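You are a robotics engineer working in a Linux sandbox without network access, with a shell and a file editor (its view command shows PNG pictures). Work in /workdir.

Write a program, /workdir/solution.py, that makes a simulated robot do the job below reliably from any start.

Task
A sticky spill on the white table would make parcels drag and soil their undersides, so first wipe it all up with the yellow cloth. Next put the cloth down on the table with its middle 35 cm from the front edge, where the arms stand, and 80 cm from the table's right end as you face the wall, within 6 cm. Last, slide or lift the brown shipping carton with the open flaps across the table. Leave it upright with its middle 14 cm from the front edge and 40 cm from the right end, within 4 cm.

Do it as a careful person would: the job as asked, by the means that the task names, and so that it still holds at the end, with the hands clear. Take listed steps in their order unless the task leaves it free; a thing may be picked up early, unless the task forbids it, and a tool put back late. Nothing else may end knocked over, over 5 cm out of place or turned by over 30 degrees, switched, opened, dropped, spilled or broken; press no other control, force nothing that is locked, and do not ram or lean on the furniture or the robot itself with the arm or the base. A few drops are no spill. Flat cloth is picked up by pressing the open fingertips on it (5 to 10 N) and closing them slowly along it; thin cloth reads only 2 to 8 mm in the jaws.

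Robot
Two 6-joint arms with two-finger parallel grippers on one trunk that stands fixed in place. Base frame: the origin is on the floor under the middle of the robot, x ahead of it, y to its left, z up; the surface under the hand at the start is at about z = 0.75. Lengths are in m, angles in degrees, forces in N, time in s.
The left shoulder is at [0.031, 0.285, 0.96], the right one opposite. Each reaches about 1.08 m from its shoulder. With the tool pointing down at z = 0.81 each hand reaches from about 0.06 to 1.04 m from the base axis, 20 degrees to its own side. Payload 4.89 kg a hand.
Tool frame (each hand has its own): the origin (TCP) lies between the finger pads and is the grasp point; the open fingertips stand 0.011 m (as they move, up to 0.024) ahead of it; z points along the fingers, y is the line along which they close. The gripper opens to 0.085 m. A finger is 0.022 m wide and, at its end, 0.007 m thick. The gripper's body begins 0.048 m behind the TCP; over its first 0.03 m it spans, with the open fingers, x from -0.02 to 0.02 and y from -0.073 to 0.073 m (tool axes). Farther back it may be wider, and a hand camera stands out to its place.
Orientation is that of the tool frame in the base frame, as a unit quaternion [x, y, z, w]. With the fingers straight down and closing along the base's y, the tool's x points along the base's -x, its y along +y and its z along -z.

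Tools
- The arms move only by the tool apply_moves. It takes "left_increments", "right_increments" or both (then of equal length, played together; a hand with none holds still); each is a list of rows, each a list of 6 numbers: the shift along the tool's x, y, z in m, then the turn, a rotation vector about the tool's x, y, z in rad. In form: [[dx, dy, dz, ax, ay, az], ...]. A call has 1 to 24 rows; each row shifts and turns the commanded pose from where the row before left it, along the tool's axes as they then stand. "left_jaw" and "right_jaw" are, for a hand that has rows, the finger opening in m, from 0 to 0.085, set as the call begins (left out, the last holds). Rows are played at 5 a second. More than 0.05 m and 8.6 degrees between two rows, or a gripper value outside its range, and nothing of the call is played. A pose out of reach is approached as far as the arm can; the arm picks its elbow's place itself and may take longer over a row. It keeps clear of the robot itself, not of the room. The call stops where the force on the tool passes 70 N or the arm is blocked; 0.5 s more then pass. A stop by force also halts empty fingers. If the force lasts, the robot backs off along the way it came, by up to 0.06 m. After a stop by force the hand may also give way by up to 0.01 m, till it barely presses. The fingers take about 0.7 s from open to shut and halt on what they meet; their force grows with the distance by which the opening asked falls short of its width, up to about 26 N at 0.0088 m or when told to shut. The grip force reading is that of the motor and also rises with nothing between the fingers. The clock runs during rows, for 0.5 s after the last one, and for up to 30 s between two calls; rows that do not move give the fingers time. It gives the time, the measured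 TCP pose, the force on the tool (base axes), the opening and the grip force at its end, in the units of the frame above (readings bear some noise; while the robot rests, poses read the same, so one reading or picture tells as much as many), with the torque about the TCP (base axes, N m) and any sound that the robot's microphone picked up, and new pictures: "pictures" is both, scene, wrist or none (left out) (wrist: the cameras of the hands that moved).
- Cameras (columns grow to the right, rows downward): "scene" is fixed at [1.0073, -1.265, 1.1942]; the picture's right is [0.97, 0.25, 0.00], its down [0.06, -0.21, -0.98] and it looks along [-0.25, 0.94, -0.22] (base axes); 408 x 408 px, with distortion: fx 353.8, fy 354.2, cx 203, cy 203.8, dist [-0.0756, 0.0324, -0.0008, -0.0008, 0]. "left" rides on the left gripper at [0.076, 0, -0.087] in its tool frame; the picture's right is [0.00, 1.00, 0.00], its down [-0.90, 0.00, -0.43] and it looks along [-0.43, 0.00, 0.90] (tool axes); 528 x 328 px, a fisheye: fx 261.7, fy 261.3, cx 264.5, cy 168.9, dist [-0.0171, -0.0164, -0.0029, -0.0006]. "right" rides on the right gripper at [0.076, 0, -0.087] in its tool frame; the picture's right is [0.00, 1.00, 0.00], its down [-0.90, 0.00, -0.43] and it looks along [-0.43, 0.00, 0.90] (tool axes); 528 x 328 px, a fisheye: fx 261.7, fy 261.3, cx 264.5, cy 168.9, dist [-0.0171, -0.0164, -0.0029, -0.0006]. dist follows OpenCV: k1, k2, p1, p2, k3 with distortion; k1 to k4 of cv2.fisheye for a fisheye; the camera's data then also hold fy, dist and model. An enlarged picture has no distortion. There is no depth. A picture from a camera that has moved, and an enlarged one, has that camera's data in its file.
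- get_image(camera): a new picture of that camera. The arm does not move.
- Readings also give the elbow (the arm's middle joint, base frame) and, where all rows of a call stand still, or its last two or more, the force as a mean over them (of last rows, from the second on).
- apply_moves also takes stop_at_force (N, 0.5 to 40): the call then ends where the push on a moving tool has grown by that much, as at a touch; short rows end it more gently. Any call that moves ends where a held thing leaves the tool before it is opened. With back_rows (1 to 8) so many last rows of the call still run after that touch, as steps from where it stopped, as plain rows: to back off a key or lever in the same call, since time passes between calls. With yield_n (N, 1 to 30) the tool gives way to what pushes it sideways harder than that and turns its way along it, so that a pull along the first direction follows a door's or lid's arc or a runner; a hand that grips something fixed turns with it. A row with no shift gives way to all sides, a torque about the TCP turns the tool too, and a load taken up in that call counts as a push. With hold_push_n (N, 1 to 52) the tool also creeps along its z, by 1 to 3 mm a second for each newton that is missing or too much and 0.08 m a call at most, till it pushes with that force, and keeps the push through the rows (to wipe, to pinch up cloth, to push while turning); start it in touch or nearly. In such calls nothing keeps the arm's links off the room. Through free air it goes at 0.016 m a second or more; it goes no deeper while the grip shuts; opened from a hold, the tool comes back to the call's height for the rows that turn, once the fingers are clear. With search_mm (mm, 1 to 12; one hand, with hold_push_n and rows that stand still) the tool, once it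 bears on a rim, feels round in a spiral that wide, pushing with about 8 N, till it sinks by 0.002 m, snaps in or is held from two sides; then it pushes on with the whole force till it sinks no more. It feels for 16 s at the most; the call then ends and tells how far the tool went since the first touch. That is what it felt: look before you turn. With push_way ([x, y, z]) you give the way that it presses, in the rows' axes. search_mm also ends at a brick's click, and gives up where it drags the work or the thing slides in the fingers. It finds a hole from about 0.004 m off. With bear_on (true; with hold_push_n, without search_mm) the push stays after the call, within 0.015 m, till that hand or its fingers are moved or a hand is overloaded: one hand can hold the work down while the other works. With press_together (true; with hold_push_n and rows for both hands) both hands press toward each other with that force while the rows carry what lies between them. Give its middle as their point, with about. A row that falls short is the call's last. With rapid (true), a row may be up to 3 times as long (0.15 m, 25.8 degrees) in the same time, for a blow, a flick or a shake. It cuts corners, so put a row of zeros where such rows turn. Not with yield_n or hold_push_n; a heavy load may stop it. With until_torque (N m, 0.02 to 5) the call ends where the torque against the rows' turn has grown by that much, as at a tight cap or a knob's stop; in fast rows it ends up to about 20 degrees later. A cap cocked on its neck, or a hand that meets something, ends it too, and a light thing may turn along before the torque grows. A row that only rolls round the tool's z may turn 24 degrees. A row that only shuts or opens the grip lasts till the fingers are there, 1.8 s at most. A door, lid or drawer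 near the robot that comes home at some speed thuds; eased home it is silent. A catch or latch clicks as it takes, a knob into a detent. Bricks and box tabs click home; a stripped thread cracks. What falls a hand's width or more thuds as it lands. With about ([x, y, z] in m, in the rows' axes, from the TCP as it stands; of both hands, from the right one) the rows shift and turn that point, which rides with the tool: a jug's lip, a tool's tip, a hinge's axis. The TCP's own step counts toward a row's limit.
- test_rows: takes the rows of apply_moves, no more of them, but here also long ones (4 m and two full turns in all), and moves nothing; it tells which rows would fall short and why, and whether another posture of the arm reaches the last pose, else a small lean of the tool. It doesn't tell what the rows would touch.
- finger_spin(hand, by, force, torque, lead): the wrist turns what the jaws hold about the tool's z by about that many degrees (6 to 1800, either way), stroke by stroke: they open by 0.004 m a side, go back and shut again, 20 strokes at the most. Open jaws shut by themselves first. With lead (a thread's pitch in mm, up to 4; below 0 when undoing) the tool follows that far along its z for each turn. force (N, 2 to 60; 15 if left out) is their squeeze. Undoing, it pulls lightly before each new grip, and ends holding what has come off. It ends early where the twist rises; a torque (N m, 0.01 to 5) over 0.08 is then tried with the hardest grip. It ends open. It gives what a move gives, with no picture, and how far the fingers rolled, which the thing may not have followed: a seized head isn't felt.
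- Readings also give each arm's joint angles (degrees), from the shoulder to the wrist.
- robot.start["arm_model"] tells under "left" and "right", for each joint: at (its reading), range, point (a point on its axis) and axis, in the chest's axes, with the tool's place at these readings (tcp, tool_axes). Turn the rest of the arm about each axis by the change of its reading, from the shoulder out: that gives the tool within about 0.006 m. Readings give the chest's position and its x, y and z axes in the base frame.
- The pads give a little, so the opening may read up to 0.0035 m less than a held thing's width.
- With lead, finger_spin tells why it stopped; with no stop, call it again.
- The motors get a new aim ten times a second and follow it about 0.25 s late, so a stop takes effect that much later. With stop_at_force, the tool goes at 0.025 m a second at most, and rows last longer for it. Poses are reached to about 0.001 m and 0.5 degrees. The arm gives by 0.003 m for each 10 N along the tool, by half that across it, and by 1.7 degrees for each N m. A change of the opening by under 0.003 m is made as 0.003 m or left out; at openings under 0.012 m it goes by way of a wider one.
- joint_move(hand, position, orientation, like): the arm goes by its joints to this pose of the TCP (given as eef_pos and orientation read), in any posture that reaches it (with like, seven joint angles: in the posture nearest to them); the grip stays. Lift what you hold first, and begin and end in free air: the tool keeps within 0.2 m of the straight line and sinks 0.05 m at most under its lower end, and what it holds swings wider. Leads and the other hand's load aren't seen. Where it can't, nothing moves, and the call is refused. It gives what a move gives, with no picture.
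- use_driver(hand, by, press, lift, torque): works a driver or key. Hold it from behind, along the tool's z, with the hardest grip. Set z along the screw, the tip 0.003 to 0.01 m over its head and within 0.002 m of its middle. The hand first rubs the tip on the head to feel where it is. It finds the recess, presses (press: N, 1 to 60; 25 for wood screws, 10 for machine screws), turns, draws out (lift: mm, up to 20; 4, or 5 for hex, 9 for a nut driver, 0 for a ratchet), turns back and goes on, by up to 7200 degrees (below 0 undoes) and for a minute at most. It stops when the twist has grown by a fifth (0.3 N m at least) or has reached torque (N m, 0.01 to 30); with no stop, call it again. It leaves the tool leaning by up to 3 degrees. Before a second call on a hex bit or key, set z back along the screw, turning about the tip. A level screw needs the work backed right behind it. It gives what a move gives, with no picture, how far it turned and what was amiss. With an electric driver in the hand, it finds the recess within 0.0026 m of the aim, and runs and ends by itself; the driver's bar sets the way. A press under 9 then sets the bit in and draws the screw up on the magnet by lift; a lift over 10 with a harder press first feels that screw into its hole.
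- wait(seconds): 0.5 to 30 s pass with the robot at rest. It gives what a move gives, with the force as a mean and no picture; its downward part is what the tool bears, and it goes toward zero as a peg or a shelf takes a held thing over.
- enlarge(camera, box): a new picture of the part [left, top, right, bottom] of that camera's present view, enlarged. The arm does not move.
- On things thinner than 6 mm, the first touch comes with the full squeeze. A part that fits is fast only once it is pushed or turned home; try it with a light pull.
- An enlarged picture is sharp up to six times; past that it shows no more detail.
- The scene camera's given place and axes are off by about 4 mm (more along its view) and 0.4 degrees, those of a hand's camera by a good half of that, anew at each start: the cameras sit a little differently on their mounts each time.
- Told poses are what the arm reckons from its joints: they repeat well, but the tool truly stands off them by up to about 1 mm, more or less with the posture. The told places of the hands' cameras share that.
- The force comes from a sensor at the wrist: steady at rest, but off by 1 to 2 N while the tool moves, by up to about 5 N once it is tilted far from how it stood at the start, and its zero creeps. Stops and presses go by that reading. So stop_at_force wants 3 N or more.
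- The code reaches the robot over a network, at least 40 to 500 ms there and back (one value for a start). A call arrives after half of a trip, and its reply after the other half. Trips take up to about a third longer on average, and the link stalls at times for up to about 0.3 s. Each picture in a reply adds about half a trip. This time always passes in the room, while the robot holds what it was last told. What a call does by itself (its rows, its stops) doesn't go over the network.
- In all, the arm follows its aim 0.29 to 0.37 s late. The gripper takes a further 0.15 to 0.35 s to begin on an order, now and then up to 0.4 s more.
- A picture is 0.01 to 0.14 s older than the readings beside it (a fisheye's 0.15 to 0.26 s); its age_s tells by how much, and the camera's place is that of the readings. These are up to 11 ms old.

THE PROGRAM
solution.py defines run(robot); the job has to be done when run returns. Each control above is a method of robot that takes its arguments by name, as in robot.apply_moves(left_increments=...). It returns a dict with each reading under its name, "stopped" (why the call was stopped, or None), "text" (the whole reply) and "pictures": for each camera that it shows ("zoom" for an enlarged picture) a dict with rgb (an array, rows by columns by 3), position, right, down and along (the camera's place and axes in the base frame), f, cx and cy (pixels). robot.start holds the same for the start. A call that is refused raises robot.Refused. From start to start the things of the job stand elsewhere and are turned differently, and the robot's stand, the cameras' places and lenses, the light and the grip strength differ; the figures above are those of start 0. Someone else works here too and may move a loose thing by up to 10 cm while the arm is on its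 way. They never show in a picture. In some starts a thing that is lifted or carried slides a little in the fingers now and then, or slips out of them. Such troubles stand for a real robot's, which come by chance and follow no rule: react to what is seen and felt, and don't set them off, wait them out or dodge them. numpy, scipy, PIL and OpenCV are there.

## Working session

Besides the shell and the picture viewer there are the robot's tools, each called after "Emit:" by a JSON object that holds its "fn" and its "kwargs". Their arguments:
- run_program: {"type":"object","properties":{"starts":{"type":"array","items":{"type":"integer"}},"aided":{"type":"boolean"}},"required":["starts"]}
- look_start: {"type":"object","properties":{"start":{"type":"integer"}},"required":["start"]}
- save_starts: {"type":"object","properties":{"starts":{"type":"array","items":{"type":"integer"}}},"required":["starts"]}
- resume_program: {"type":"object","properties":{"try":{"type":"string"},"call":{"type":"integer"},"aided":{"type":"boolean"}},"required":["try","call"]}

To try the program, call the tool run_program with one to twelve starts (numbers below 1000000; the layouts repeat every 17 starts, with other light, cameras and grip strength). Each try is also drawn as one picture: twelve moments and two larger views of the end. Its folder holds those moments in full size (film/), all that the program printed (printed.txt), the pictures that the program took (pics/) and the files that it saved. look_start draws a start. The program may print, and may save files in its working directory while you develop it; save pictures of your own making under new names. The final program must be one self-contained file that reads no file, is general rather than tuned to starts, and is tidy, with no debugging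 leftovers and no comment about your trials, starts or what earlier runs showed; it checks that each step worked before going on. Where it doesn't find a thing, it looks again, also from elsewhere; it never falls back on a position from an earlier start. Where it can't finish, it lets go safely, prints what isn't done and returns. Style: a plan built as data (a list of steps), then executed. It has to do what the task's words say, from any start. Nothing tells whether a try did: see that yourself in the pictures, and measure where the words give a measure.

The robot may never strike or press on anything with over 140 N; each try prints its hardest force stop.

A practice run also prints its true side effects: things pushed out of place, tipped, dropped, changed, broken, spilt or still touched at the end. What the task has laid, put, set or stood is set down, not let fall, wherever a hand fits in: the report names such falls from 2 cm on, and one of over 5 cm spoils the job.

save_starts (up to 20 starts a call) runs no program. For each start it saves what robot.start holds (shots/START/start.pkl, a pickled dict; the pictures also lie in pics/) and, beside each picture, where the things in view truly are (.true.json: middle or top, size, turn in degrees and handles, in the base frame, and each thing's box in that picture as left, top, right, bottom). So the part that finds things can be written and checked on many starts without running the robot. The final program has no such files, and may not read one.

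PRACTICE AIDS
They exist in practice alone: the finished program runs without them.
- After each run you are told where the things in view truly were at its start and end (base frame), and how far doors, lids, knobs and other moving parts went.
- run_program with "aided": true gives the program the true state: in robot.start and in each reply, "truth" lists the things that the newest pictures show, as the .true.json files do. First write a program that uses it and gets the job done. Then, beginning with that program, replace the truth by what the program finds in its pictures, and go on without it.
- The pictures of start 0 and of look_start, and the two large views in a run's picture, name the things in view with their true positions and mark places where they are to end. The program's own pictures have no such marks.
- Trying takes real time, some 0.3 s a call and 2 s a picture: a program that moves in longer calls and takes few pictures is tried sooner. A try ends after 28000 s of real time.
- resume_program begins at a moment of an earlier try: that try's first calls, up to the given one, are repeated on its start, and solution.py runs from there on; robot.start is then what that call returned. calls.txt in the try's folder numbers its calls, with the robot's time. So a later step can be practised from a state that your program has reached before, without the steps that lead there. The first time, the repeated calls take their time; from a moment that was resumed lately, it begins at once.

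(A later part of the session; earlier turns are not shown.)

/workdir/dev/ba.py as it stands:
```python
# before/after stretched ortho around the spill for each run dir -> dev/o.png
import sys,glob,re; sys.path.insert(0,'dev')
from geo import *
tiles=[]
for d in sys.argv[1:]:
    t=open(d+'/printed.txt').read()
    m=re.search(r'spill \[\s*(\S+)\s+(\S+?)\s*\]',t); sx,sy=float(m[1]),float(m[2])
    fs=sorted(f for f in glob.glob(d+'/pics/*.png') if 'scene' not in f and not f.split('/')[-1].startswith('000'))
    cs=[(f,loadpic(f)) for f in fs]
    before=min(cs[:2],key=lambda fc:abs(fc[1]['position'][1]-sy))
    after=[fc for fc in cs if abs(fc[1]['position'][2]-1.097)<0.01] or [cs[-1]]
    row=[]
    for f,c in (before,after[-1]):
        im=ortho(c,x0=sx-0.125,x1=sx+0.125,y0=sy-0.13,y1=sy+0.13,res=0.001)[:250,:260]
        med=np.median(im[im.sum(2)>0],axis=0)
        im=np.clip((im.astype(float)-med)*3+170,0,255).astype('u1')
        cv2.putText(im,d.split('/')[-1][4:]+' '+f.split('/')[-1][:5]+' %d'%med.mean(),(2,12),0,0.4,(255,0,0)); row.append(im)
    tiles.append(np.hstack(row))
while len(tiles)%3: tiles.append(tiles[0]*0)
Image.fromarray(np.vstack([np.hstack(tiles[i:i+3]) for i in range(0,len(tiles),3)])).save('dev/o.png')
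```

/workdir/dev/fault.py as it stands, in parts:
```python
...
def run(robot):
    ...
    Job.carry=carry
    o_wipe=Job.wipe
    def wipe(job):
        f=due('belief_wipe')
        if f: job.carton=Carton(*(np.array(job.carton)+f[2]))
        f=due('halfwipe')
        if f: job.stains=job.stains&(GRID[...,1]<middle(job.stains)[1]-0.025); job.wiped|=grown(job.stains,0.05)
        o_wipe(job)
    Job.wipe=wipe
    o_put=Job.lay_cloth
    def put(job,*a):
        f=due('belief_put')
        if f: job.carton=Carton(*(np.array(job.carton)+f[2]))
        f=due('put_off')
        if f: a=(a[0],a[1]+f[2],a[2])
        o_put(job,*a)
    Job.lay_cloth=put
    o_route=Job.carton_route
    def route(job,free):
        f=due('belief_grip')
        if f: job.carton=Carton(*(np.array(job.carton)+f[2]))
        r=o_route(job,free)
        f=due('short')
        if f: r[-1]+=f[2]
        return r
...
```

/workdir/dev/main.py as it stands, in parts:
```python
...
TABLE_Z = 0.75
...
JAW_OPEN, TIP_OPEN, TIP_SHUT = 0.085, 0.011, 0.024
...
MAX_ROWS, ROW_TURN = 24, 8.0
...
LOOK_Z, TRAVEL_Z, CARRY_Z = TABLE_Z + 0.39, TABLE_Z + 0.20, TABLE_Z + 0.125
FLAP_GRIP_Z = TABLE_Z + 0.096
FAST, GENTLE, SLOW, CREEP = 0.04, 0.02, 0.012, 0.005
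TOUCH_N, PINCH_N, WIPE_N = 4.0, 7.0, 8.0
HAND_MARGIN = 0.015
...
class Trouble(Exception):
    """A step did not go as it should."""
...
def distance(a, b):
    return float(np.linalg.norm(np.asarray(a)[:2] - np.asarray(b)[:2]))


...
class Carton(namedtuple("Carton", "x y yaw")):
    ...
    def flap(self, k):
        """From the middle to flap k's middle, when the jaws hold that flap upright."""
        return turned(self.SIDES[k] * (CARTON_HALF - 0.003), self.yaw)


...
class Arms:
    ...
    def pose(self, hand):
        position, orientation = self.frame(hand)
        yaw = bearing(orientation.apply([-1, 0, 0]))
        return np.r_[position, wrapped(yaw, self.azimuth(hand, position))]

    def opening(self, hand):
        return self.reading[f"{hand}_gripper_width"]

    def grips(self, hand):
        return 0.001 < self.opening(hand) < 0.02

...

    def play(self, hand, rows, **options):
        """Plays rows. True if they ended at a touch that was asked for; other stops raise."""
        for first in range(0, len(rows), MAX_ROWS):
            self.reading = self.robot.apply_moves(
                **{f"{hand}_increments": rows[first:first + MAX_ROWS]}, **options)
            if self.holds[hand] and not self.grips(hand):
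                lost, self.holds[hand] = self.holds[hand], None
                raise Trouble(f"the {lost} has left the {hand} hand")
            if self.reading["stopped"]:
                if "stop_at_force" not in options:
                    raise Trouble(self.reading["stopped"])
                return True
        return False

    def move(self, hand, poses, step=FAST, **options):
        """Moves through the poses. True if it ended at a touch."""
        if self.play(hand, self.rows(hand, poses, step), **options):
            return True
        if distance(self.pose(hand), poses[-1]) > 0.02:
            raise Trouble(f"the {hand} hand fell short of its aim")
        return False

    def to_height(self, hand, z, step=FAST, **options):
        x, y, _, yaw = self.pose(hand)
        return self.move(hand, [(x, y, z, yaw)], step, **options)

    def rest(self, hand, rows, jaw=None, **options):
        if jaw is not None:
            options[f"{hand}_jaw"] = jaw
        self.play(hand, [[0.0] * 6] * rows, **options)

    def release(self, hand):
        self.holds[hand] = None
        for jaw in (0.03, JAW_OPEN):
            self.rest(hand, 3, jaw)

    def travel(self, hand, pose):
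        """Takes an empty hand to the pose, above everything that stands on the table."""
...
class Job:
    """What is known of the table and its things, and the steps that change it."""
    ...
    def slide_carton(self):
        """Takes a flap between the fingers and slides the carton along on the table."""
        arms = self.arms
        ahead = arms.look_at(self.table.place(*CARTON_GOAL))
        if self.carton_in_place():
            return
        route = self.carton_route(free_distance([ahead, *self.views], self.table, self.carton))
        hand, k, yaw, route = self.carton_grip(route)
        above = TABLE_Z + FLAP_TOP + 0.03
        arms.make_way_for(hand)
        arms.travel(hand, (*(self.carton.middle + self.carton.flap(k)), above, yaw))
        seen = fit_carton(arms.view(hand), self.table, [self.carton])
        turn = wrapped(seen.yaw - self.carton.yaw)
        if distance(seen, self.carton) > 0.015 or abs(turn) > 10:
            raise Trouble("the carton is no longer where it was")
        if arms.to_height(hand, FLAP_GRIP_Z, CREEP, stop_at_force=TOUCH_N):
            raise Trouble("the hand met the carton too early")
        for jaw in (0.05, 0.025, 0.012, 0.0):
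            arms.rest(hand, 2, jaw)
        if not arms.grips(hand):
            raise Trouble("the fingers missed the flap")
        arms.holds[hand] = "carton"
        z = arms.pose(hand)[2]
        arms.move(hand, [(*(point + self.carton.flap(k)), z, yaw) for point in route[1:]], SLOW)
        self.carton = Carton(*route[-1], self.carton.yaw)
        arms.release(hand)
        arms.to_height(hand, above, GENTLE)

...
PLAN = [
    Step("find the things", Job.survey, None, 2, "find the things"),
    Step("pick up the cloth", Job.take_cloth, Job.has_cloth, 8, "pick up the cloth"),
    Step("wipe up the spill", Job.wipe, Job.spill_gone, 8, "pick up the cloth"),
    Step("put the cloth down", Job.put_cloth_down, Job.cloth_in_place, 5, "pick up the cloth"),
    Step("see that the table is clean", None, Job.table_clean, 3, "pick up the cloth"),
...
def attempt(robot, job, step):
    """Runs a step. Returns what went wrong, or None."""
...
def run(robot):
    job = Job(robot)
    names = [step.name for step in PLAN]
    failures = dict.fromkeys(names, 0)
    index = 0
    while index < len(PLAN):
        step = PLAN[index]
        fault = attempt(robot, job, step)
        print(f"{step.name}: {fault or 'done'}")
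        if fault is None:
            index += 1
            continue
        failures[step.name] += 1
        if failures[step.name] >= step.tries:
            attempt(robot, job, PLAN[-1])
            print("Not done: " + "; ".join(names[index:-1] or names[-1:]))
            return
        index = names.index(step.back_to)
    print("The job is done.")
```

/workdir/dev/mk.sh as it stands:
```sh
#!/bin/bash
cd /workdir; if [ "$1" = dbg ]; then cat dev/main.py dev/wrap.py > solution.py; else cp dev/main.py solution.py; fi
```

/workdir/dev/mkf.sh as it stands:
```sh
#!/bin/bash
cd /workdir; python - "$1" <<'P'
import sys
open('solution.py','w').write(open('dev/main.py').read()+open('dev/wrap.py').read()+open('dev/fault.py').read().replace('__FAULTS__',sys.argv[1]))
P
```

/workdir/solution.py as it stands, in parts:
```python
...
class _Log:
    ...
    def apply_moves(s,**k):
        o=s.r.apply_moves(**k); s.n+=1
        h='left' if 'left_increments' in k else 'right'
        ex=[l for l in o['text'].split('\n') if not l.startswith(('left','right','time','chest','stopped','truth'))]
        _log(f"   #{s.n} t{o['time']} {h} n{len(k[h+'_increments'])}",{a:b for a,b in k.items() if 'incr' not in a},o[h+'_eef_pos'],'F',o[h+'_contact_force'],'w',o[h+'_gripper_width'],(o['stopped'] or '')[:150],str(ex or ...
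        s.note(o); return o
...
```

```bash
cd /workdir && tail -4 runs/012_start6/log.txt | cut -c1-220; python - <<'E'
s=open('dev/main.py').read()
def rep(a,b):
    global s
    assert s.count(a)==1,(s.count(a),a)
    s=s.replace(a,b)
a=s.index('    def play(self, hand, rows, **options):'); b=s.index('    def to_height(self')
s=s[:a]+'''    def play(self, hand, rows, **options):
        """Plays one call's rows and tells why it was stopped. Raises if the hand's load is gone."""
        self.reading = self.robot.apply_moves(**{f"{hand}_increments": rows}, **options)
        if self.holds[hand] and not self.grips(hand):
            lost, self.holds[hand] = self.holds[hand], None
            raise Trouble(f"the {lost} has left the {hand} hand")
        return self.reading["stopped"]

    def move(self, hand, poses, step=FAST, **options):
        """Moves through the poses. True if it ended at a touch that was asked for."""
        rows = self.rows(hand, poses, step)
        for first in range(0, len(rows), MAX_ROWS):
            if stop := self.play(hand, rows[first:first + MAX_ROWS], **options):
                if "stop_at_force" in options:
                    return True
                raise Trouble(stop)
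        if distance(self.pose(hand), poses[-1]) > 0.02:
            raise Trouble(f"the {hand} hand fell short of its aim")
        return False

'''+s[b:]
rep('''    def rest(self, hand, rows, jaw=None, **options):
''','''    def rest(self, hand, rows, jaw=None, **options):
        """Stands still for so many rows, while the fingers or a push do their work."""
''')
rep('''        for jaw in (0.03, JAW_OPEN):
            self.rest(hand, 3, jaw)
''','''        for jaw in (0.03, JAW_OPEN):
            if jaw > self.opening(hand):
                self.rest(hand, 3, jaw)
''')
rep('''            attempt(robot, job, PLAN[-1])
''','''            for _ in range(PLAN[-1].tries):
                if attempt(robot, job, PLAN[-1]) is None:
                    break
''')
open('dev/main.py','w').write(s)
f=open('dev/fault.py').read()
f=f.replace("    Job.wipe=wipe\n","    PLAN[2]=PLAN[2]._replace(action=wipe)\n")
open('dev/fault.py','w').write(f)
E
dev/mkf.sh "{10:[('belief_wipe',1,(0.0,0.08,0))], 6:[('slip',3,0.5),('belief_put',1,(-0.03,0.08,0))], 9:[('dragcloth',1,(0.0,0.1)),('put_off',1,(-0.06,-0.05))], 12:[('halfwipe',1),('blind_cloth',2),('blind_cloth',3),('blind_cloth',4)]}"; python -c "import ast;ast.parse(open('solution.py').read())"
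```

```text
   #229 t546.6 left n2 {'hold_push_n': 7.0, 'left_jaw': 0.07} [0.6189, -0.0523, 0.766] F [0.5, -0.2, -0.2] w 0.0703 stopped in row 2 (left hand): the held thing left the tool; the commanded pose is now the measured one 
>> pick up the cloth: stopped in row 2 (left hand): the held thing left the tool; the commanded pose is now the measured one
   #230 t548.7 left n3 {'left_jaw': 0.03} [0.6196, -0.0529, 0.7724] F [0.4, -0.3, 0.0] w 0.0296 stopped in row 3 (left hand): the held thing left the tool; the commanded pose is now the measured one 
>> Not done: pick up the cloth; wipe up the spill; put the cloth down; see that the table is clean; slide the carton; see that the cloth is still in place
```

Emit:
{"fn": "run_program", "kwargs": {"starts": [10,6,9,12], "aided": true}}

```text
start 10: the program ran to its end; ended at 305 s after 121 calls; force stops 0; side effects: none; picture: runs/013_start10/film.png
truly, at the start (base frame, m): polishing cloth middle [0.603, -0.203, 0.751], its own corners [[0.525, -0.129, 0.751], [0.531, -0.276, 0.753], [0.678, -0.274, 0.753], [0.672, -0.127, 0.751]], 100% lying open; white table top top [0.98, 0.32, 0.75], turned -90.0 degrees; mailing carton middle [0.533, 0.184, 0.781], turned -153.0 degrees; table front strip top [0.575, 0.1, 0.75], turned -90.0 degrees; mailing carton front flap middle [0.503, 0.242, 0.848], turned to 6.0 degrees (shut -90.0, open 60.0); mailing carton left flap middle [0.609, 0.223, 0.843], turned to 7.0 degrees (shut -90.0, open 60.0); mailing carton right flap middle [0.458, 0.145, 0.843], turned to 5.0 degrees (shut -90.0, open 60.0); mailing carton back flap middle [0.563, 0.127, 0.848], turned to 4.0 degrees (shut -90.0, open 60.0); postal scale tare button middle [0.744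, -0.285, 0.769], slid to -0.0 (shut 0.0, open 0.002); pen middle [0.765, -0.375, 0.755], turned -30.0 degrees; postal scale middle [0.83, -0.23, 0.759], turned -90.0 degrees
truly, at the end (base frame, m): polishing cloth middle [0.785, 0.115, 0.763], its own corners [[0.786, 0.144, 0.759], [0.732, 0.093, 0.751], [0.835, 0.093, 0.76], [0.807, 0.146, 0.751]], 27% lying open; white table top top [0.98, 0.32, 0.75], turned -90.0 degrees; mailing carton middle [0.579, -0.29, 0.781], turned -153.0 degrees; table front strip top [0.575, 0.1, 0.75], turned -90.0 degrees; mailing carton right flap middle [0.506, -0.327, 0.844], turned to -0.4 degrees (shut -90.0, open 60.0); mailing carton back flap middle [0.608, -0.347, 0.848], turned to 4.0 degrees (shut -90.0, open 60.0)
truly, parts that move: mailing carton front flap turns from -90 (shut) to 60 (open) degrees: 6 at the start, 6 to 6 on the way, 6 at the end; mailing carton left flap turns from -90 (shut) to 60 (open) degrees: 7 at the start, 7 to 7.2 on the way, 7.2 at the end; mailing carton right flap turns from -90 (shut) to 60 (open) degrees: 5 at the start, -0.5 to 5 on the way, -0.4 at the end; mailing carton back flap turns from -90 (shut) to 60 (open) degrees: 4 at the start, 4 to 4 on the way, 4 at the end; postal scale tare button slides from 0 (shut) to 2 (open) mm: -0 at the start, -0 to -0 on the way, -0 at the end; tiny chain bell turns from 0 (shut) to 360 (open) degrees: 0 at the start, 0 to 0 on the way, 0 at the end; small chain bell turns from 0 (shut) to 360 (open) degrees: -0.2 at the start, -0.2 to -0.2 on the way, -0.2 at the end; medium chain bell turns from 0 (shut) to 360 (open) degrees: -1.3 at the start, -1.3 to -1.3 on the way, -1.3 at the end
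FAULTS 10 [('belief_wipe', 1, (0.0, 0.08, 0))]
table corner [ 0.435 -0.687], cloth [ 0.601 -0.203], spill [ 0.618 -0.   ], carton [ 0.524  0.187 27.   ]
find the things: done
pick up the cloth: done
   INJECT ('belief_wipe', 1, (0.0, 0.08, 0))
   strange cm2 [95]
wipe up the spill: the carton is no longer where it was
pick up the cloth: done
   strange cm2 []
   strange cm2 []
   strange cm2 []
stains left: 0.0 cm2
wipe up the spill: done
   strange cm2 []
cloth at [0.346 0.806] from the front edge and right end
put the cloth down: done
stains left: 0.0 cm2
see that the table is clean: done
carton at [0.093 0.874] from the front edge and right end
carton at [0.146 0.399] from the front edge and right end
slide the carton: done
cloth at [0.347 0.806] from the front edge and right end
see that the cloth is still in place: done
clear the hands: done
The job is done.

start 6: the program ran to its end; ended at 393 s after 165 calls; force stops 0; side effects: none; picture: runs/013_start6/film.png
truly, at the start (base frame, m): polishing cloth middle [0.603, -0.253, 0.751], its own corners [[0.525, -0.179, 0.751], [0.531, -0.326, 0.753], [0.678, -0.324, 0.753], [0.672, -0.177, 0.751]], 100% lying open; white table top top [0.98, 0.27, 0.75], turned -90.0 degrees; mailing carton middle [0.668, 0.187, 0.781], turned 82.0 degrees; table front strip top [0.575, 0.05, 0.75], turned -90.0 degrees; mailing carton back flap middle [0.605, 0.196, 0.848], turned to 4.0 degrees (shut -90.0, open 60.0); mailing carton left flap middle [0.656, 0.102, 0.843], turned to 7.0 degrees (shut -90.0, open 60.0); mailing carton front flap middle [0.733, 0.178, 0.848], turned to 6.0 degrees (shut -90.0, open 60.0); mailing carton right flap middle [0.68, 0.271, 0.843], turned to 5.0 degrees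 (shut -90.0, open 60.0); postal scale tare button middle [0.744, -0.335, 0.769], slid to -0.0 (shut 0.0, open 0.002); pen middle [0.765, -0.425, 0.755], turned -30.0 degrees; postal scale middle [0.83, -0.28, 0.759], turned -90.0 degrees
truly, at the end (base frame, m): polishing cloth middle [0.807, 0.062, 0.762], its own corners [[0.757, 0.054, 0.758], [0.804, 0.027, 0.751], [0.86, 0.079, 0.751], [0.847, 0.087, 0.751]], 28% lying open; white table top top [0.98, 0.27, 0.75], turned -90.0 degrees; mailing carton middle [0.572, -0.333, 0.781], turned 81.0 degrees; table front strip top [0.575, 0.05, 0.75], turned -90.0 degrees; mailing carton left flap middle [0.56, -0.411, 0.843], turned to -6.4 degrees (shut -90.0, open 60.0); mailing carton back flap middle [0.509, -0.324, 0.848], turned to 4.0 degrees (shut -90.0, open 60.0); mailing carton front flap middle [0.636, -0.343, 0.848], turned to 6.0 degrees (shut -90.0, open 60.0)
truly, parts that move: mailing carton back flap turns from -90 (shut) to 60 (open) degrees: 4 at the start, 4 to 4 on the way, 4 at the end; mailing carton left flap turns from -90 (shut) to 60 (open) degrees: 7 at the start, -14.1 to 7 on the way, -6.4 at the end; mailing carton front flap turns from -90 (shut) to 60 (open) degrees: 6 at the start, 6 to 6 on the way, 6 at the end; mailing carton right flap turns from -90 (shut) to 60 (open) degrees: 5 at the start, 5 to 5.2 on the way, 5.2 at the end; postal scale tare button slides from 0 (shut) to 2 (open) mm: -0 at the start, -0 to -0 on the way, -0 at the end; tiny chain bell turns from 0 (shut) to 360 (open) degrees: 0 at the start, 0 to 0 on the way, 0 at the end; medium chain bell turns from 0 (shut) to 360 (open) degrees: -1.3 at the start, -1.3 to -1.3 on the way, -1.3 at the end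; small chain bell turns from 0 (shut) to 360 (open) degrees: -0.2 at the start, -0.2 to -0.2 on the way, -0.2 at the end
FAULTS 6 [('slip', 3, 0.5), ('belief_put', 1, (-0.03, 0.08, 0))]
table corner [ 0.438 -0.732], cloth [ 0.601 -0.257], spill [ 0.62  -0.058], carton [ 0.663  0.171 77.   ]
find the things: done
pick up the cloth: done
   strange cm2 []
   strange cm2 []
   INJECT ('slip', 3, 0.5)
wipe up the spill: the cloth has left the left hand
pick up the cloth: done
   strange cm2 []
   strange cm2 []
   strange cm2 []
stains left: 0.0 cm2
wipe up the spill: done
   INJECT ('belief_put', 1, (-0.03, 0.08, 0))
   strange cm2 [67, 20, 9]
put the cloth down: the carton is no longer where it was
pick up the cloth: done
wipe up the spill: done
   strange cm2 []
cloth at [0.365 0.791] from the front edge and right end
put the cloth down: done
stains left: 0.0 cm2
see that the table is clean: done
carton at [0.23  0.916] from the front edge and right end
carton at [0.131 0.392] from the front edge and right end
slide the carton: done
cloth at [0.365 0.791] from the front edge and right end
see that the cloth is still in place: done
clear the hands: done
The job is done.

start 9: the program ran to its end; ended at 340 s after 134 calls; force stops 0; side effects: none; picture: runs/013_start9/film.png
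truly, at the start (base frame, m): polishing cloth middle [0.603, -0.153, 0.751], its own corners [[0.525, -0.079, 0.751], [0.531, -0.226, 0.753], [0.678, -0.224, 0.753], [0.672, -0.077, 0.751]], 100% lying open; white table top top [0.98, 0.37, 0.75], turned -90.0 degrees; mailing carton middle [0.575, 0.314, 0.781], turned 129.0 degrees; table front strip top [0.575, 0.15, 0.75], turned -90.0 degrees; mailing carton front flap middle [0.626, 0.355, 0.848], turned to 6.0 degrees (shut -90.0, open 60.0); mailing carton left flap middle [0.629, 0.247, 0.843], turned to 7.0 degrees (shut -90.0, open 60.0); mailing carton back flap middle [0.525, 0.274, 0.848], turned to 4.0 degrees (shut -90.0, open 60.0); mailing carton right flap middle [0.522, 0.38, 0.843], turned to 5.0 degrees (shut -90.0, open 60.0); tiny chain bell middle [0.875, 0.267, 0.756], turned to 0.0 degrees (shut 0.0, open 360.0); tiny string bell middle [0.863, 0.404, 0.761], turned to 0.1 degrees (shut 0.0, open 360.0); postal scale tare button middle [0.744, -0.235, 0.769], slid to -0.0 (shut 0.0, open 0.002); small chain bell middle [0.926, 0.169, 0.756], turned to -0.2 degrees (shut 0.0, open 360.0); mini cow bell clip jaw middle [1.004, 0.251, 0.793], turned to -0.0 degrees (shut 0.0, open 32.0); pen middle [0.765, -0.325, 0.755], turned -30.0 degrees; postal scale middle [0.83, -0.18, 0.759], turned -90.0 degrees; ribbed bell middle [1.005, 0.297, 0.766], turned -42.0 degrees
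truly, at the end (base frame, m): polishing cloth middle [0.794, 0.172, 0.759], its own corners [[0.727, 0.174, 0.751], [0.758, 0.142, 0.751], [0.827, 0.139, 0.751], [0.818, 0.203, 0.751]], 34% lying open; white table top top [0.98, 0.37, 0.75], turned -90.0 degrees; mailing carton middle [0.581, -0.23, 0.781], turned 128.0 degrees; table front strip top [0.575, 0.15, 0.75], turned -90.0 degrees; mailing carton back flap middle [0.53, -0.269, 0.848], turned to 4.0 degrees (shut -90.0, open 60.0)
truly, parts that move: mailing carton front flap turns from -90 (shut) to 60 (open) degrees: 6 at the start, 6 to 6 on the way, 6 at the end; mailing carton left flap turns from -90 (shut) to 60 (open) degrees: 7 at the start, 7 to 7.4 on the way, 7.4 at the end; mailing carton back flap turns from -90 (shut) to 60 (open) degrees: 4 at the start, 4 to 4 on the way, 4 at the end; mailing carton right flap turns from -90 (shut) to 60 (open) degrees: 5 at the start, -0 to 5 on the way, 0 at the end; tiny chain bell turns from 0 (shut) to 360 (open) degrees: 0 at the start, 0 to 0 on the way, 0 at the end; tiny string bell turns from 0 (shut) to 360 (open) degrees: 0.1 at the start, 0.1 to 0.1 on the way, 0.1 at the end; postal scale tare button slides from 0 (shut) to 2 (open) mm: -0 at the start, -0 to -0 on the way, -0 at the end; small chain bell turns from 0 (shut) to 360 (open) degrees: -0.2 at the start, -0.2 to -0.2 on the way, -0.2 at the end
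FAULTS 9 [('dragcloth', 1, (0.0, 0.1)), ('put_off', 1, (-0.06, -0.05))]
table corner [ 0.438 -0.627], cloth [ 0.602 -0.152], spill [0.622 0.047], carton [  0.576   0.313 129.   ]
find the things: done
   INJECT ('dragcloth', 1, (0.0, 0.1))
pick up the cloth: the cloth is no longer where it was
pick up the cloth: done
   strange cm2 []
   strange cm2 []
   strange cm2 []
stains left: 0.0 cm2
wipe up the spill: done
   INJECT ('put_off', 1, (-0.06, -0.05))
   strange cm2 []
cloth at [0.283 0.747] from the front edge and right end
put the cloth down: the check failed
pick up the cloth: done
wipe up the spill: done
   strange cm2 [9]
cloth at [0.349 0.799] from the front edge and right end
put the cloth down: done
stains left: 0.0 cm2
see that the table is clean: done
carton at [0.136 0.94 ] from the front edge and right end
carton at [0.144 0.397] from the front edge and right end
slide the carton: done
cloth at [0.348 0.798] from the front edge and right end
see that the cloth is still in place: done
clear the hands: done
The job is done.

start 12: the program ran to its end; ended at 277 s after 107 calls; force stops 0; side effects: none; picture: runs/013_start12/film.png
truly, at the start (base frame, m): polishing cloth middle [0.553, -0.203, 0.751], its own corners [[0.475, -0.129, 0.751], [0.481, -0.276, 0.753], [0.628, -0.274, 0.753], [0.622, -0.127, 0.751]], 100% lying open; white table top top [0.93, 0.32, 0.75], turned -90.0 degrees; mailing carton middle [0.638, 0.331, 0.781], turned -160.0 degrees; table front strip top [0.525, 0.1, 0.75], turned -90.0 degrees; mailing carton right flap middle [0.558, 0.302, 0.843], turned to 5.0 degrees (shut -90.0, open 60.0); mailing carton back flap middle [0.66, 0.271, 0.848], turned to 4.0 degrees (shut -90.0, open 60.0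); mailing carton front flap middle [0.616, 0.392, 0.848], turned to 6.0 degrees (shut -90.0, open 60.0); mailing carton left flap middle [0.719, 0.36, 0.843], turned to 7.0 degrees (shut -90.0, open 60.0); postal scale tare button middle [0.694, -0.285, 0.769], slid to -0.0 (shut 0.0, open 0.002); tiny string bell middle [0.813, 0.354, 0.761], turned to 0.1 degrees (shut 0.0, open 360.0); pen middle [0.715, -0.375, 0.755], turned -30.0 degrees; postal scale middle [0.78, -0.23, 0.759], turned -90.0 degrees; tiny chain bell middle [0.825, 0.217, 0.756], turned to 0.0 degrees (shut 0.0, open 360.0); brass turtle middle [0.783, 0.561, 0.757], turned -50.0 degrees; packing card middle [0.73, -0.51, 0.75], turned -93.0 degrees; small chain bell middle [0.876, 0.119, 0.756], turned to -0.2 degrees (shut 0.0, open 360.0)
truly, at the end (base frame, m): polishing cloth middle [0.738, 0.112, 0.759], its own corners [[0.684, 0.143, 0.751], [0.685, 0.087, 0.751], [0.771, 0.081, 0.751], [0.778, 0.152, 0.751]], 42% lying open; white table top top [0.93, 0.32, 0.75], turned -90.0 degrees; mailing carton middle [0.528, -0.285, 0.781], turned -160.0 degrees; table front strip top [0.525, 0.1, 0.75], turned -90.0 degrees; mailing carton right flap middle [0.448, -0.314, 0.843], turned to 5.0 degrees (shut -90.0, open 60.0); mailing carton back flap middle [0.55, -0.345, 0.848], turned to 4.0 degrees (shut -90.0, open 60.0)
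truly, parts that move: mailing carton right flap turns from -90 (shut) to 60 (open) degrees: 5 at the start, 5 to 5 on the way, 5 at the end; mailing carton back flap turns from -90 (shut) to 60 (open) degrees: 4 at the start, 4 to 4 on the way, 4 at the end; mailing carton front flap turns from -90 (shut) to 60 (open) degrees: 6 at the start, -0.4 to 6 on the way, -0.3 at the end; mailing carton left flap turns from -90 (shut) to 60 (open) degrees: 7 at the start, 7 to 7 on the way, 7 at the end; postal scale tare button slides from 0 (shut) to 2 (open) mm: -0 at the start, -0 to -0 on the way, -0 at the end; tiny string bell turns from 0 (shut) to 360 (open) degrees: 0.1 at the start, 0.1 to 0.1 on the way, 0.1 at the end; tiny chain bell turns from 0 (shut) to 360 (open) degrees: 0 at the start, 0 to 0 on the way, 0 at the end; small chain bell turns from 0 (shut) to 360 (open) degrees: -0.2 at the start, -0.2 to -0.2 on the way, -0.2 at the end
FAULTS 12 [('halfwipe', 1), ('blind_cloth', 2), ('blind_cloth', 3), ('blind_cloth', 4)]
table corner [ 0.389 -0.685], cloth [ 0.555 -0.208], spill [ 0.573 -0.008], carton [ 0.64  0.33 20.  ]
find the things: done
   INJECT ('blind_cloth', 2)
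   INJECT ('blind_cloth', 3)
   INJECT ('blind_cloth', 4)
pick up the cloth: done
   INJECT ('halfwipe', 1)
   strange cm2 []
   strange cm2 []
stains left: 1.4 cm2
wipe up the spill: the check failed
pick up the cloth: done
   strange cm2 []
   strange cm2 []
stains left: 0.0 cm2
wipe up the spill: done
   strange cm2 [3]
cloth at [0.351 0.797] from the front edge and right end
put the cloth down: done
stains left: 0.0 cm2
see that the table is clean: done
carton at [0.248 1.015] from the front edge and right end
carton at [0.143 0.395] from the front edge and right end
slide the carton: done
cloth at [0.351 0.797] from the front edge and right end
see that the cloth is still in place: done
clear the hands: done
The job is done.
```

```bash
cd /workdir; cp dev/main.py dev/main_v2.py
awk '/carton at \[0.23/{f=1} f' runs/013_start6/log.txt | cut -c1-150 | head -24; echo; awk '/see that the table is clean/{f=1} f' runs/010_start6/log.txt | cut -c1-150 | sed -n '11,26p'; python dev/ba.py runs/013_start* runs/012_start{3,5}
```

```text
>> carton at [0.23  0.916] from the front edge and right end
   #146 t342.8 left n12 {} [0.3992, 0.5791, 1.1394] F [0.3, -0.1, -0.3] w 0.0853  
   #147 t347.7 right n21 {} [0.6615, 0.1026, 0.9075] F [-0.5, -0.1, -0.2] w 0.0853  
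   #148 t348.7 right n1 {'pictures': 'wrist'} [0.6616, 0.1022, 0.9077] F [-0.3, 0.1, -0.3] w 0.0853  
   #149 t352.2 right n13 {'stop_at_force': 4.0} [0.6618, 0.1022, 0.8468] F [-0.4, 0.3, -0.2] w 0.0853  
   #150 t353.9 right n2 {'right_jaw': 0.05} [0.6618, 0.1021, 0.8468] F [-0.1, 0.2, -0.3] w 0.0504  
   #151 t355.7 right n2 {'right_jaw': 0.025} [0.6618, 0.1021, 0.8468] F [-0.4, 0.3, -0.5] w 0.0252  
   #152 t357.3 right n2 {'right_jaw': 0.012} [0.6618, 0.1021, 0.8468] F [-0.4, 0.3, -0.3] w 0.0124  
   #153 t359.0 right n2 {'right_jaw': 0.0} [0.6618, 0.1021, 0.8468] F [-0.5, 0.3, -0.5] w 0.0027  
   #154 t364.6 right n24 {} [0.5672, -0.0723, 0.847] F [-1.8, 1.6, 2.3] w 0.0027  
      TRUE mailing carton [0.668 0.187 0.781] -> [0.573 0.011 0.784] 82.0 2
   #155 t370.2 right n24 {} [0.5654, -0.354, 0.8455] F [-0.7, 1.0, 0.3] w 0.0027  
      TRUE mailing carton [0.573 0.011 0.784] -> [ 0.573 -0.267  0.8  ] 82.0 14
   #156 t371.9 right n5 {} [0.5656, -0.4124, 0.8453] F [-0.9, 1.1, 0.4] w 0.0027  
      TRUE mailing carton [ 0.573 -0.267  0.8  ] -> [ 0.573 -0.325  0.801] 82.0 14
   #157 t373.9 right n3 {'right_jaw': 0.03} [0.5655, -0.4126, 0.845] F [-0.6, 0.3, 0.0] w 0.03  
      TRUE mailing carton [ 0.573 -0.325  0.801] -> [ 0.572 -0.333  0.781] 81.0 0
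   #158 t375.8 right n3 {'right_jaw': 0.085} [0.5655, -0.4126, 0.845] F [-0.3, 0.2, -0.3] w 0.0853  
   #159 t377.4 right n4 {} [0.5653, -0.4124, 0.907] F [-0.1, 0.5, -0.8] w 0.0853  
   #160 t379.8 right n8 {} [0.5791, -0.3305, 1.1402] F [-0.6, 0.0, -1.0] w 0.0853  
   #161 t380.7 right n1 {'pictures': 'wrist'} [0.5792, -0.3307, 1.14] F [-0.9, 0.1, -1.1] w 0.0853  
>> carton at [0.131 0.392] from the front edge and right end
>> slide the carton: done
   #162 t383.4 right n8 {} [0.4014, -0.5806, 1.1408] F [-0.5, 0.6, -1.2] w 0.0853  

   #73 t192.3 left n13 {} [0.3996, 0.5802, 1.1405] F [0.4, -0.3, -0.8] w 0.0853  
   #74 t197.3 right n21 {} [0.6594, 0.1017, 0.9047] F [-0.1, 0.4, -0.2] w 0.0853  
   #75 t198.3 right n1 {'pictures': 'wrist'} [0.6594, 0.1016, 0.9049] F [-0.3, 0.1, -0.5] w 0.0853  
   #76 t201.6 right n12 {'stop_at_force': 4.0} [0.6596, 0.1017, 0.8461] F [-0.5, 0.3, -0.5] w 0.0853  
   #77 t203.3 right n2 {'right_jaw': 0.05} [0.6596, 0.1018, 0.846] F [-0.3, 0.5, -0.7] w 0.0504  
   #78 t204.9 right n2 {'right_jaw': 0.025} [0.6596, 0.1018, 0.846] F [0.1, 0.5, -0.2] w 0.0252  
   #79 t206.5 right n2 {'right_jaw': 0.012} [0.6596, 0.1017, 0.846] F [-0.1, 0.7, -0.3] w 0.0124  
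   #80 t208.2 right n2 {'right_jaw': 0.0} [0.6596, 0.1017, 0.846] F [-0.2, 0.6, -0.4] w 0.0027  
   #81 t213.8 right n24 {} [0.5682, -0.0848, 0.8468] F [-0.4, 0.5, -0.8] w 0.0027  
      TRUE mailing carton [0.668 0.187 0.781] -> [ 0.576 -0.003  0.782] 82.0 0
   #82 t219.3 right n24 {} [0.5673, -0.3659, 0.8485] F [-0.2, 0.5, -0.8] w 0.0027  
      TRUE mailing carton [ 0.576 -0.003  0.782] -> [ 0.576 -0.285  0.782] 82.0 1
   #83 t220.9 right n4 {} [0.5671, -0.413, 0.8484] F [-0.5, 0.5, -1.0] w 0.0027  
      TRUE mailing carton [ 0.576 -0.285  0.782] -> [ 0.576 -0.332  0.782] 82.0 1
   #84 t222.7 right n3 {'right_jaw': 0.03} [0.5671, -0.4126, 0.8486] F [-0.6, 0.5, -0.3] w 0.03  
   #85 t225.0 right n3 {'right_jaw': 0.085} [0.5671, -0.4126, 0.8485] F [-0.4, 0.6, -0.4] w 0.0853  
```

View /workdir/dev/o.png

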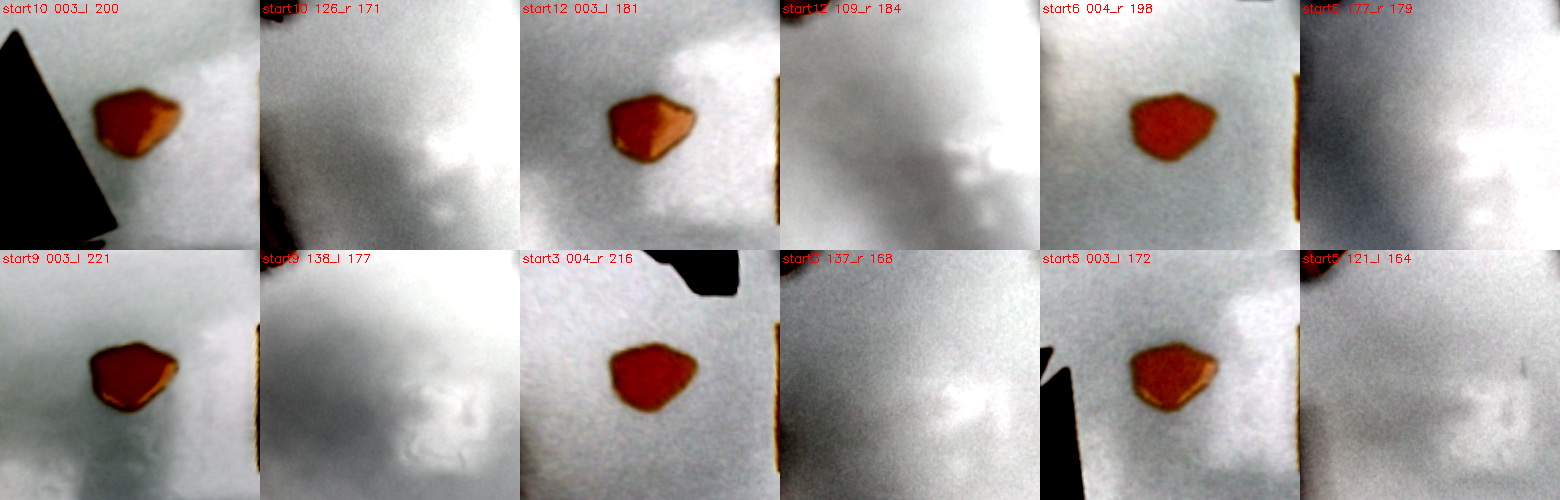

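```bash
cd /workdir && for d in runs/010_* runs/012_* runs/013_*; do echo -n "${d#runs/}: "; grep "TRUE mailing carton" $d/log.txt | awk '{printf "%s ", $NF}'; echo; done; grep -B3 -A3 "TRUE mailing carton" runs/012_start3/log.txt | cut -c1-120 | head -14
```

```text
010_start10: 0 0 
010_start11: 0 0 0 0 
010_start3: 0 0 
010_start4: 0 0 0 
010_start5: 0 1 0 
010_start6: 0 1 1 
010_start7: 0 0 0 
010_start9: 0 0 0 
012_start10: 0 1 0 
012_start3: 9 0 0 0 0 0 0 
012_start5: 0 0 0 
012_start6: 
012_start9: 
013_start10: 0 0 
013_start12: 0 0 0 
013_start6: 2 14 14 0 
013_start9: 0 0 0 
   #119 t292.5 right n2 {'right_jaw': 0.0} [0.5591, 0.1103, 0.8461] F [-0.5, 0.5, -0.1] w 0.0029  
>>    INJECT ('cartonslip', 1)
   #120 t297.4 right n20 {} [0.5753, -0.1265, 0.8454] F [-1.0, 0.5, 4.9] w 0.0029  
      TRUE mailing carton [0.587 0.187 0.781] -> [ 0.607 -0.046  0.794] 69.0 9
   #121 t299.4 right n3 {'right_jaw': 0.03} [0.5761, -0.1259, 0.8449] F [-0.7, 0.1, -0.3] w 0.03  
      TRUE mailing carton [ 0.607 -0.046  0.794] -> [ 0.605 -0.051  0.781] 69.0 0
   #122 t301.1 right n4 {} [0.5759, -0.1259, 0.9048] F [0.5, -0.2, -1.1] w 0.03  
   #123 t303.3 right n4 {'right_jaw': 0.0} [0.5759, -0.1259, 0.9048] F [0.7, 0.1, -1.3] w 0.0  
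   #124 t304.3 right n1 {} [0.5759, -0.1259, 0.9048] F [0.4, -0.1, -1.2] w 0.0  
--
   #135 t331.4 right n13 {'stop_at_force': 4.0} [0.5808, -0.1083, 0.846] F [-0.4, -0.5, -1.0] w 0.0852  
   #136 t333.2 right n2 {'right_jaw': 0.05} [0.5808, -0.1084, 0.8458] F [-0.6, -0.1, -1.1] w 0.0499  
   #137 t334.8 right n2 {'right_jaw': 0.025} [0.5807, -0.1083, 0.8457] F [-0.6, -0.4, -0.4] w 0.0252  
      TRUE mailing carton [ 0.605 -0.051  0.781] -> [ 0.608 -0.045  0.781] 69.0 0
```

```bash
cd /workdir && python - <<'E'
s=open('dev/main.py').read()
def rep(a,b):
    global s
    assert s.count(a)==1,(s.count(a),a)
    s=s.replace(a,b)
rep('''FLAP_GRIP_Z = TABLE_Z + 0.096
''','''FLAP_GRIP_Z = TABLE_Z + 0.096
FLAP_EASE = 0.005                         # the gripped side rides this high, so it can't dig in
''')
rep('''        arms.move(hand, [(*(point + self.carton.flap(k)), z, yaw) for point in route[1:]], SLOW)
''','''        arms.move(hand, [(*(p + self.carton.flap(k)), z + FLAP_EASE, yaw) for p in route], SLOW)
        arms.to_height(hand, z + 0.001, CREEP, stop_at_force=TOUCH_N)
''')
open('dev/main.py','w').write(s)
E
dev/mk.sh dbg
```

```text
(no output)
```

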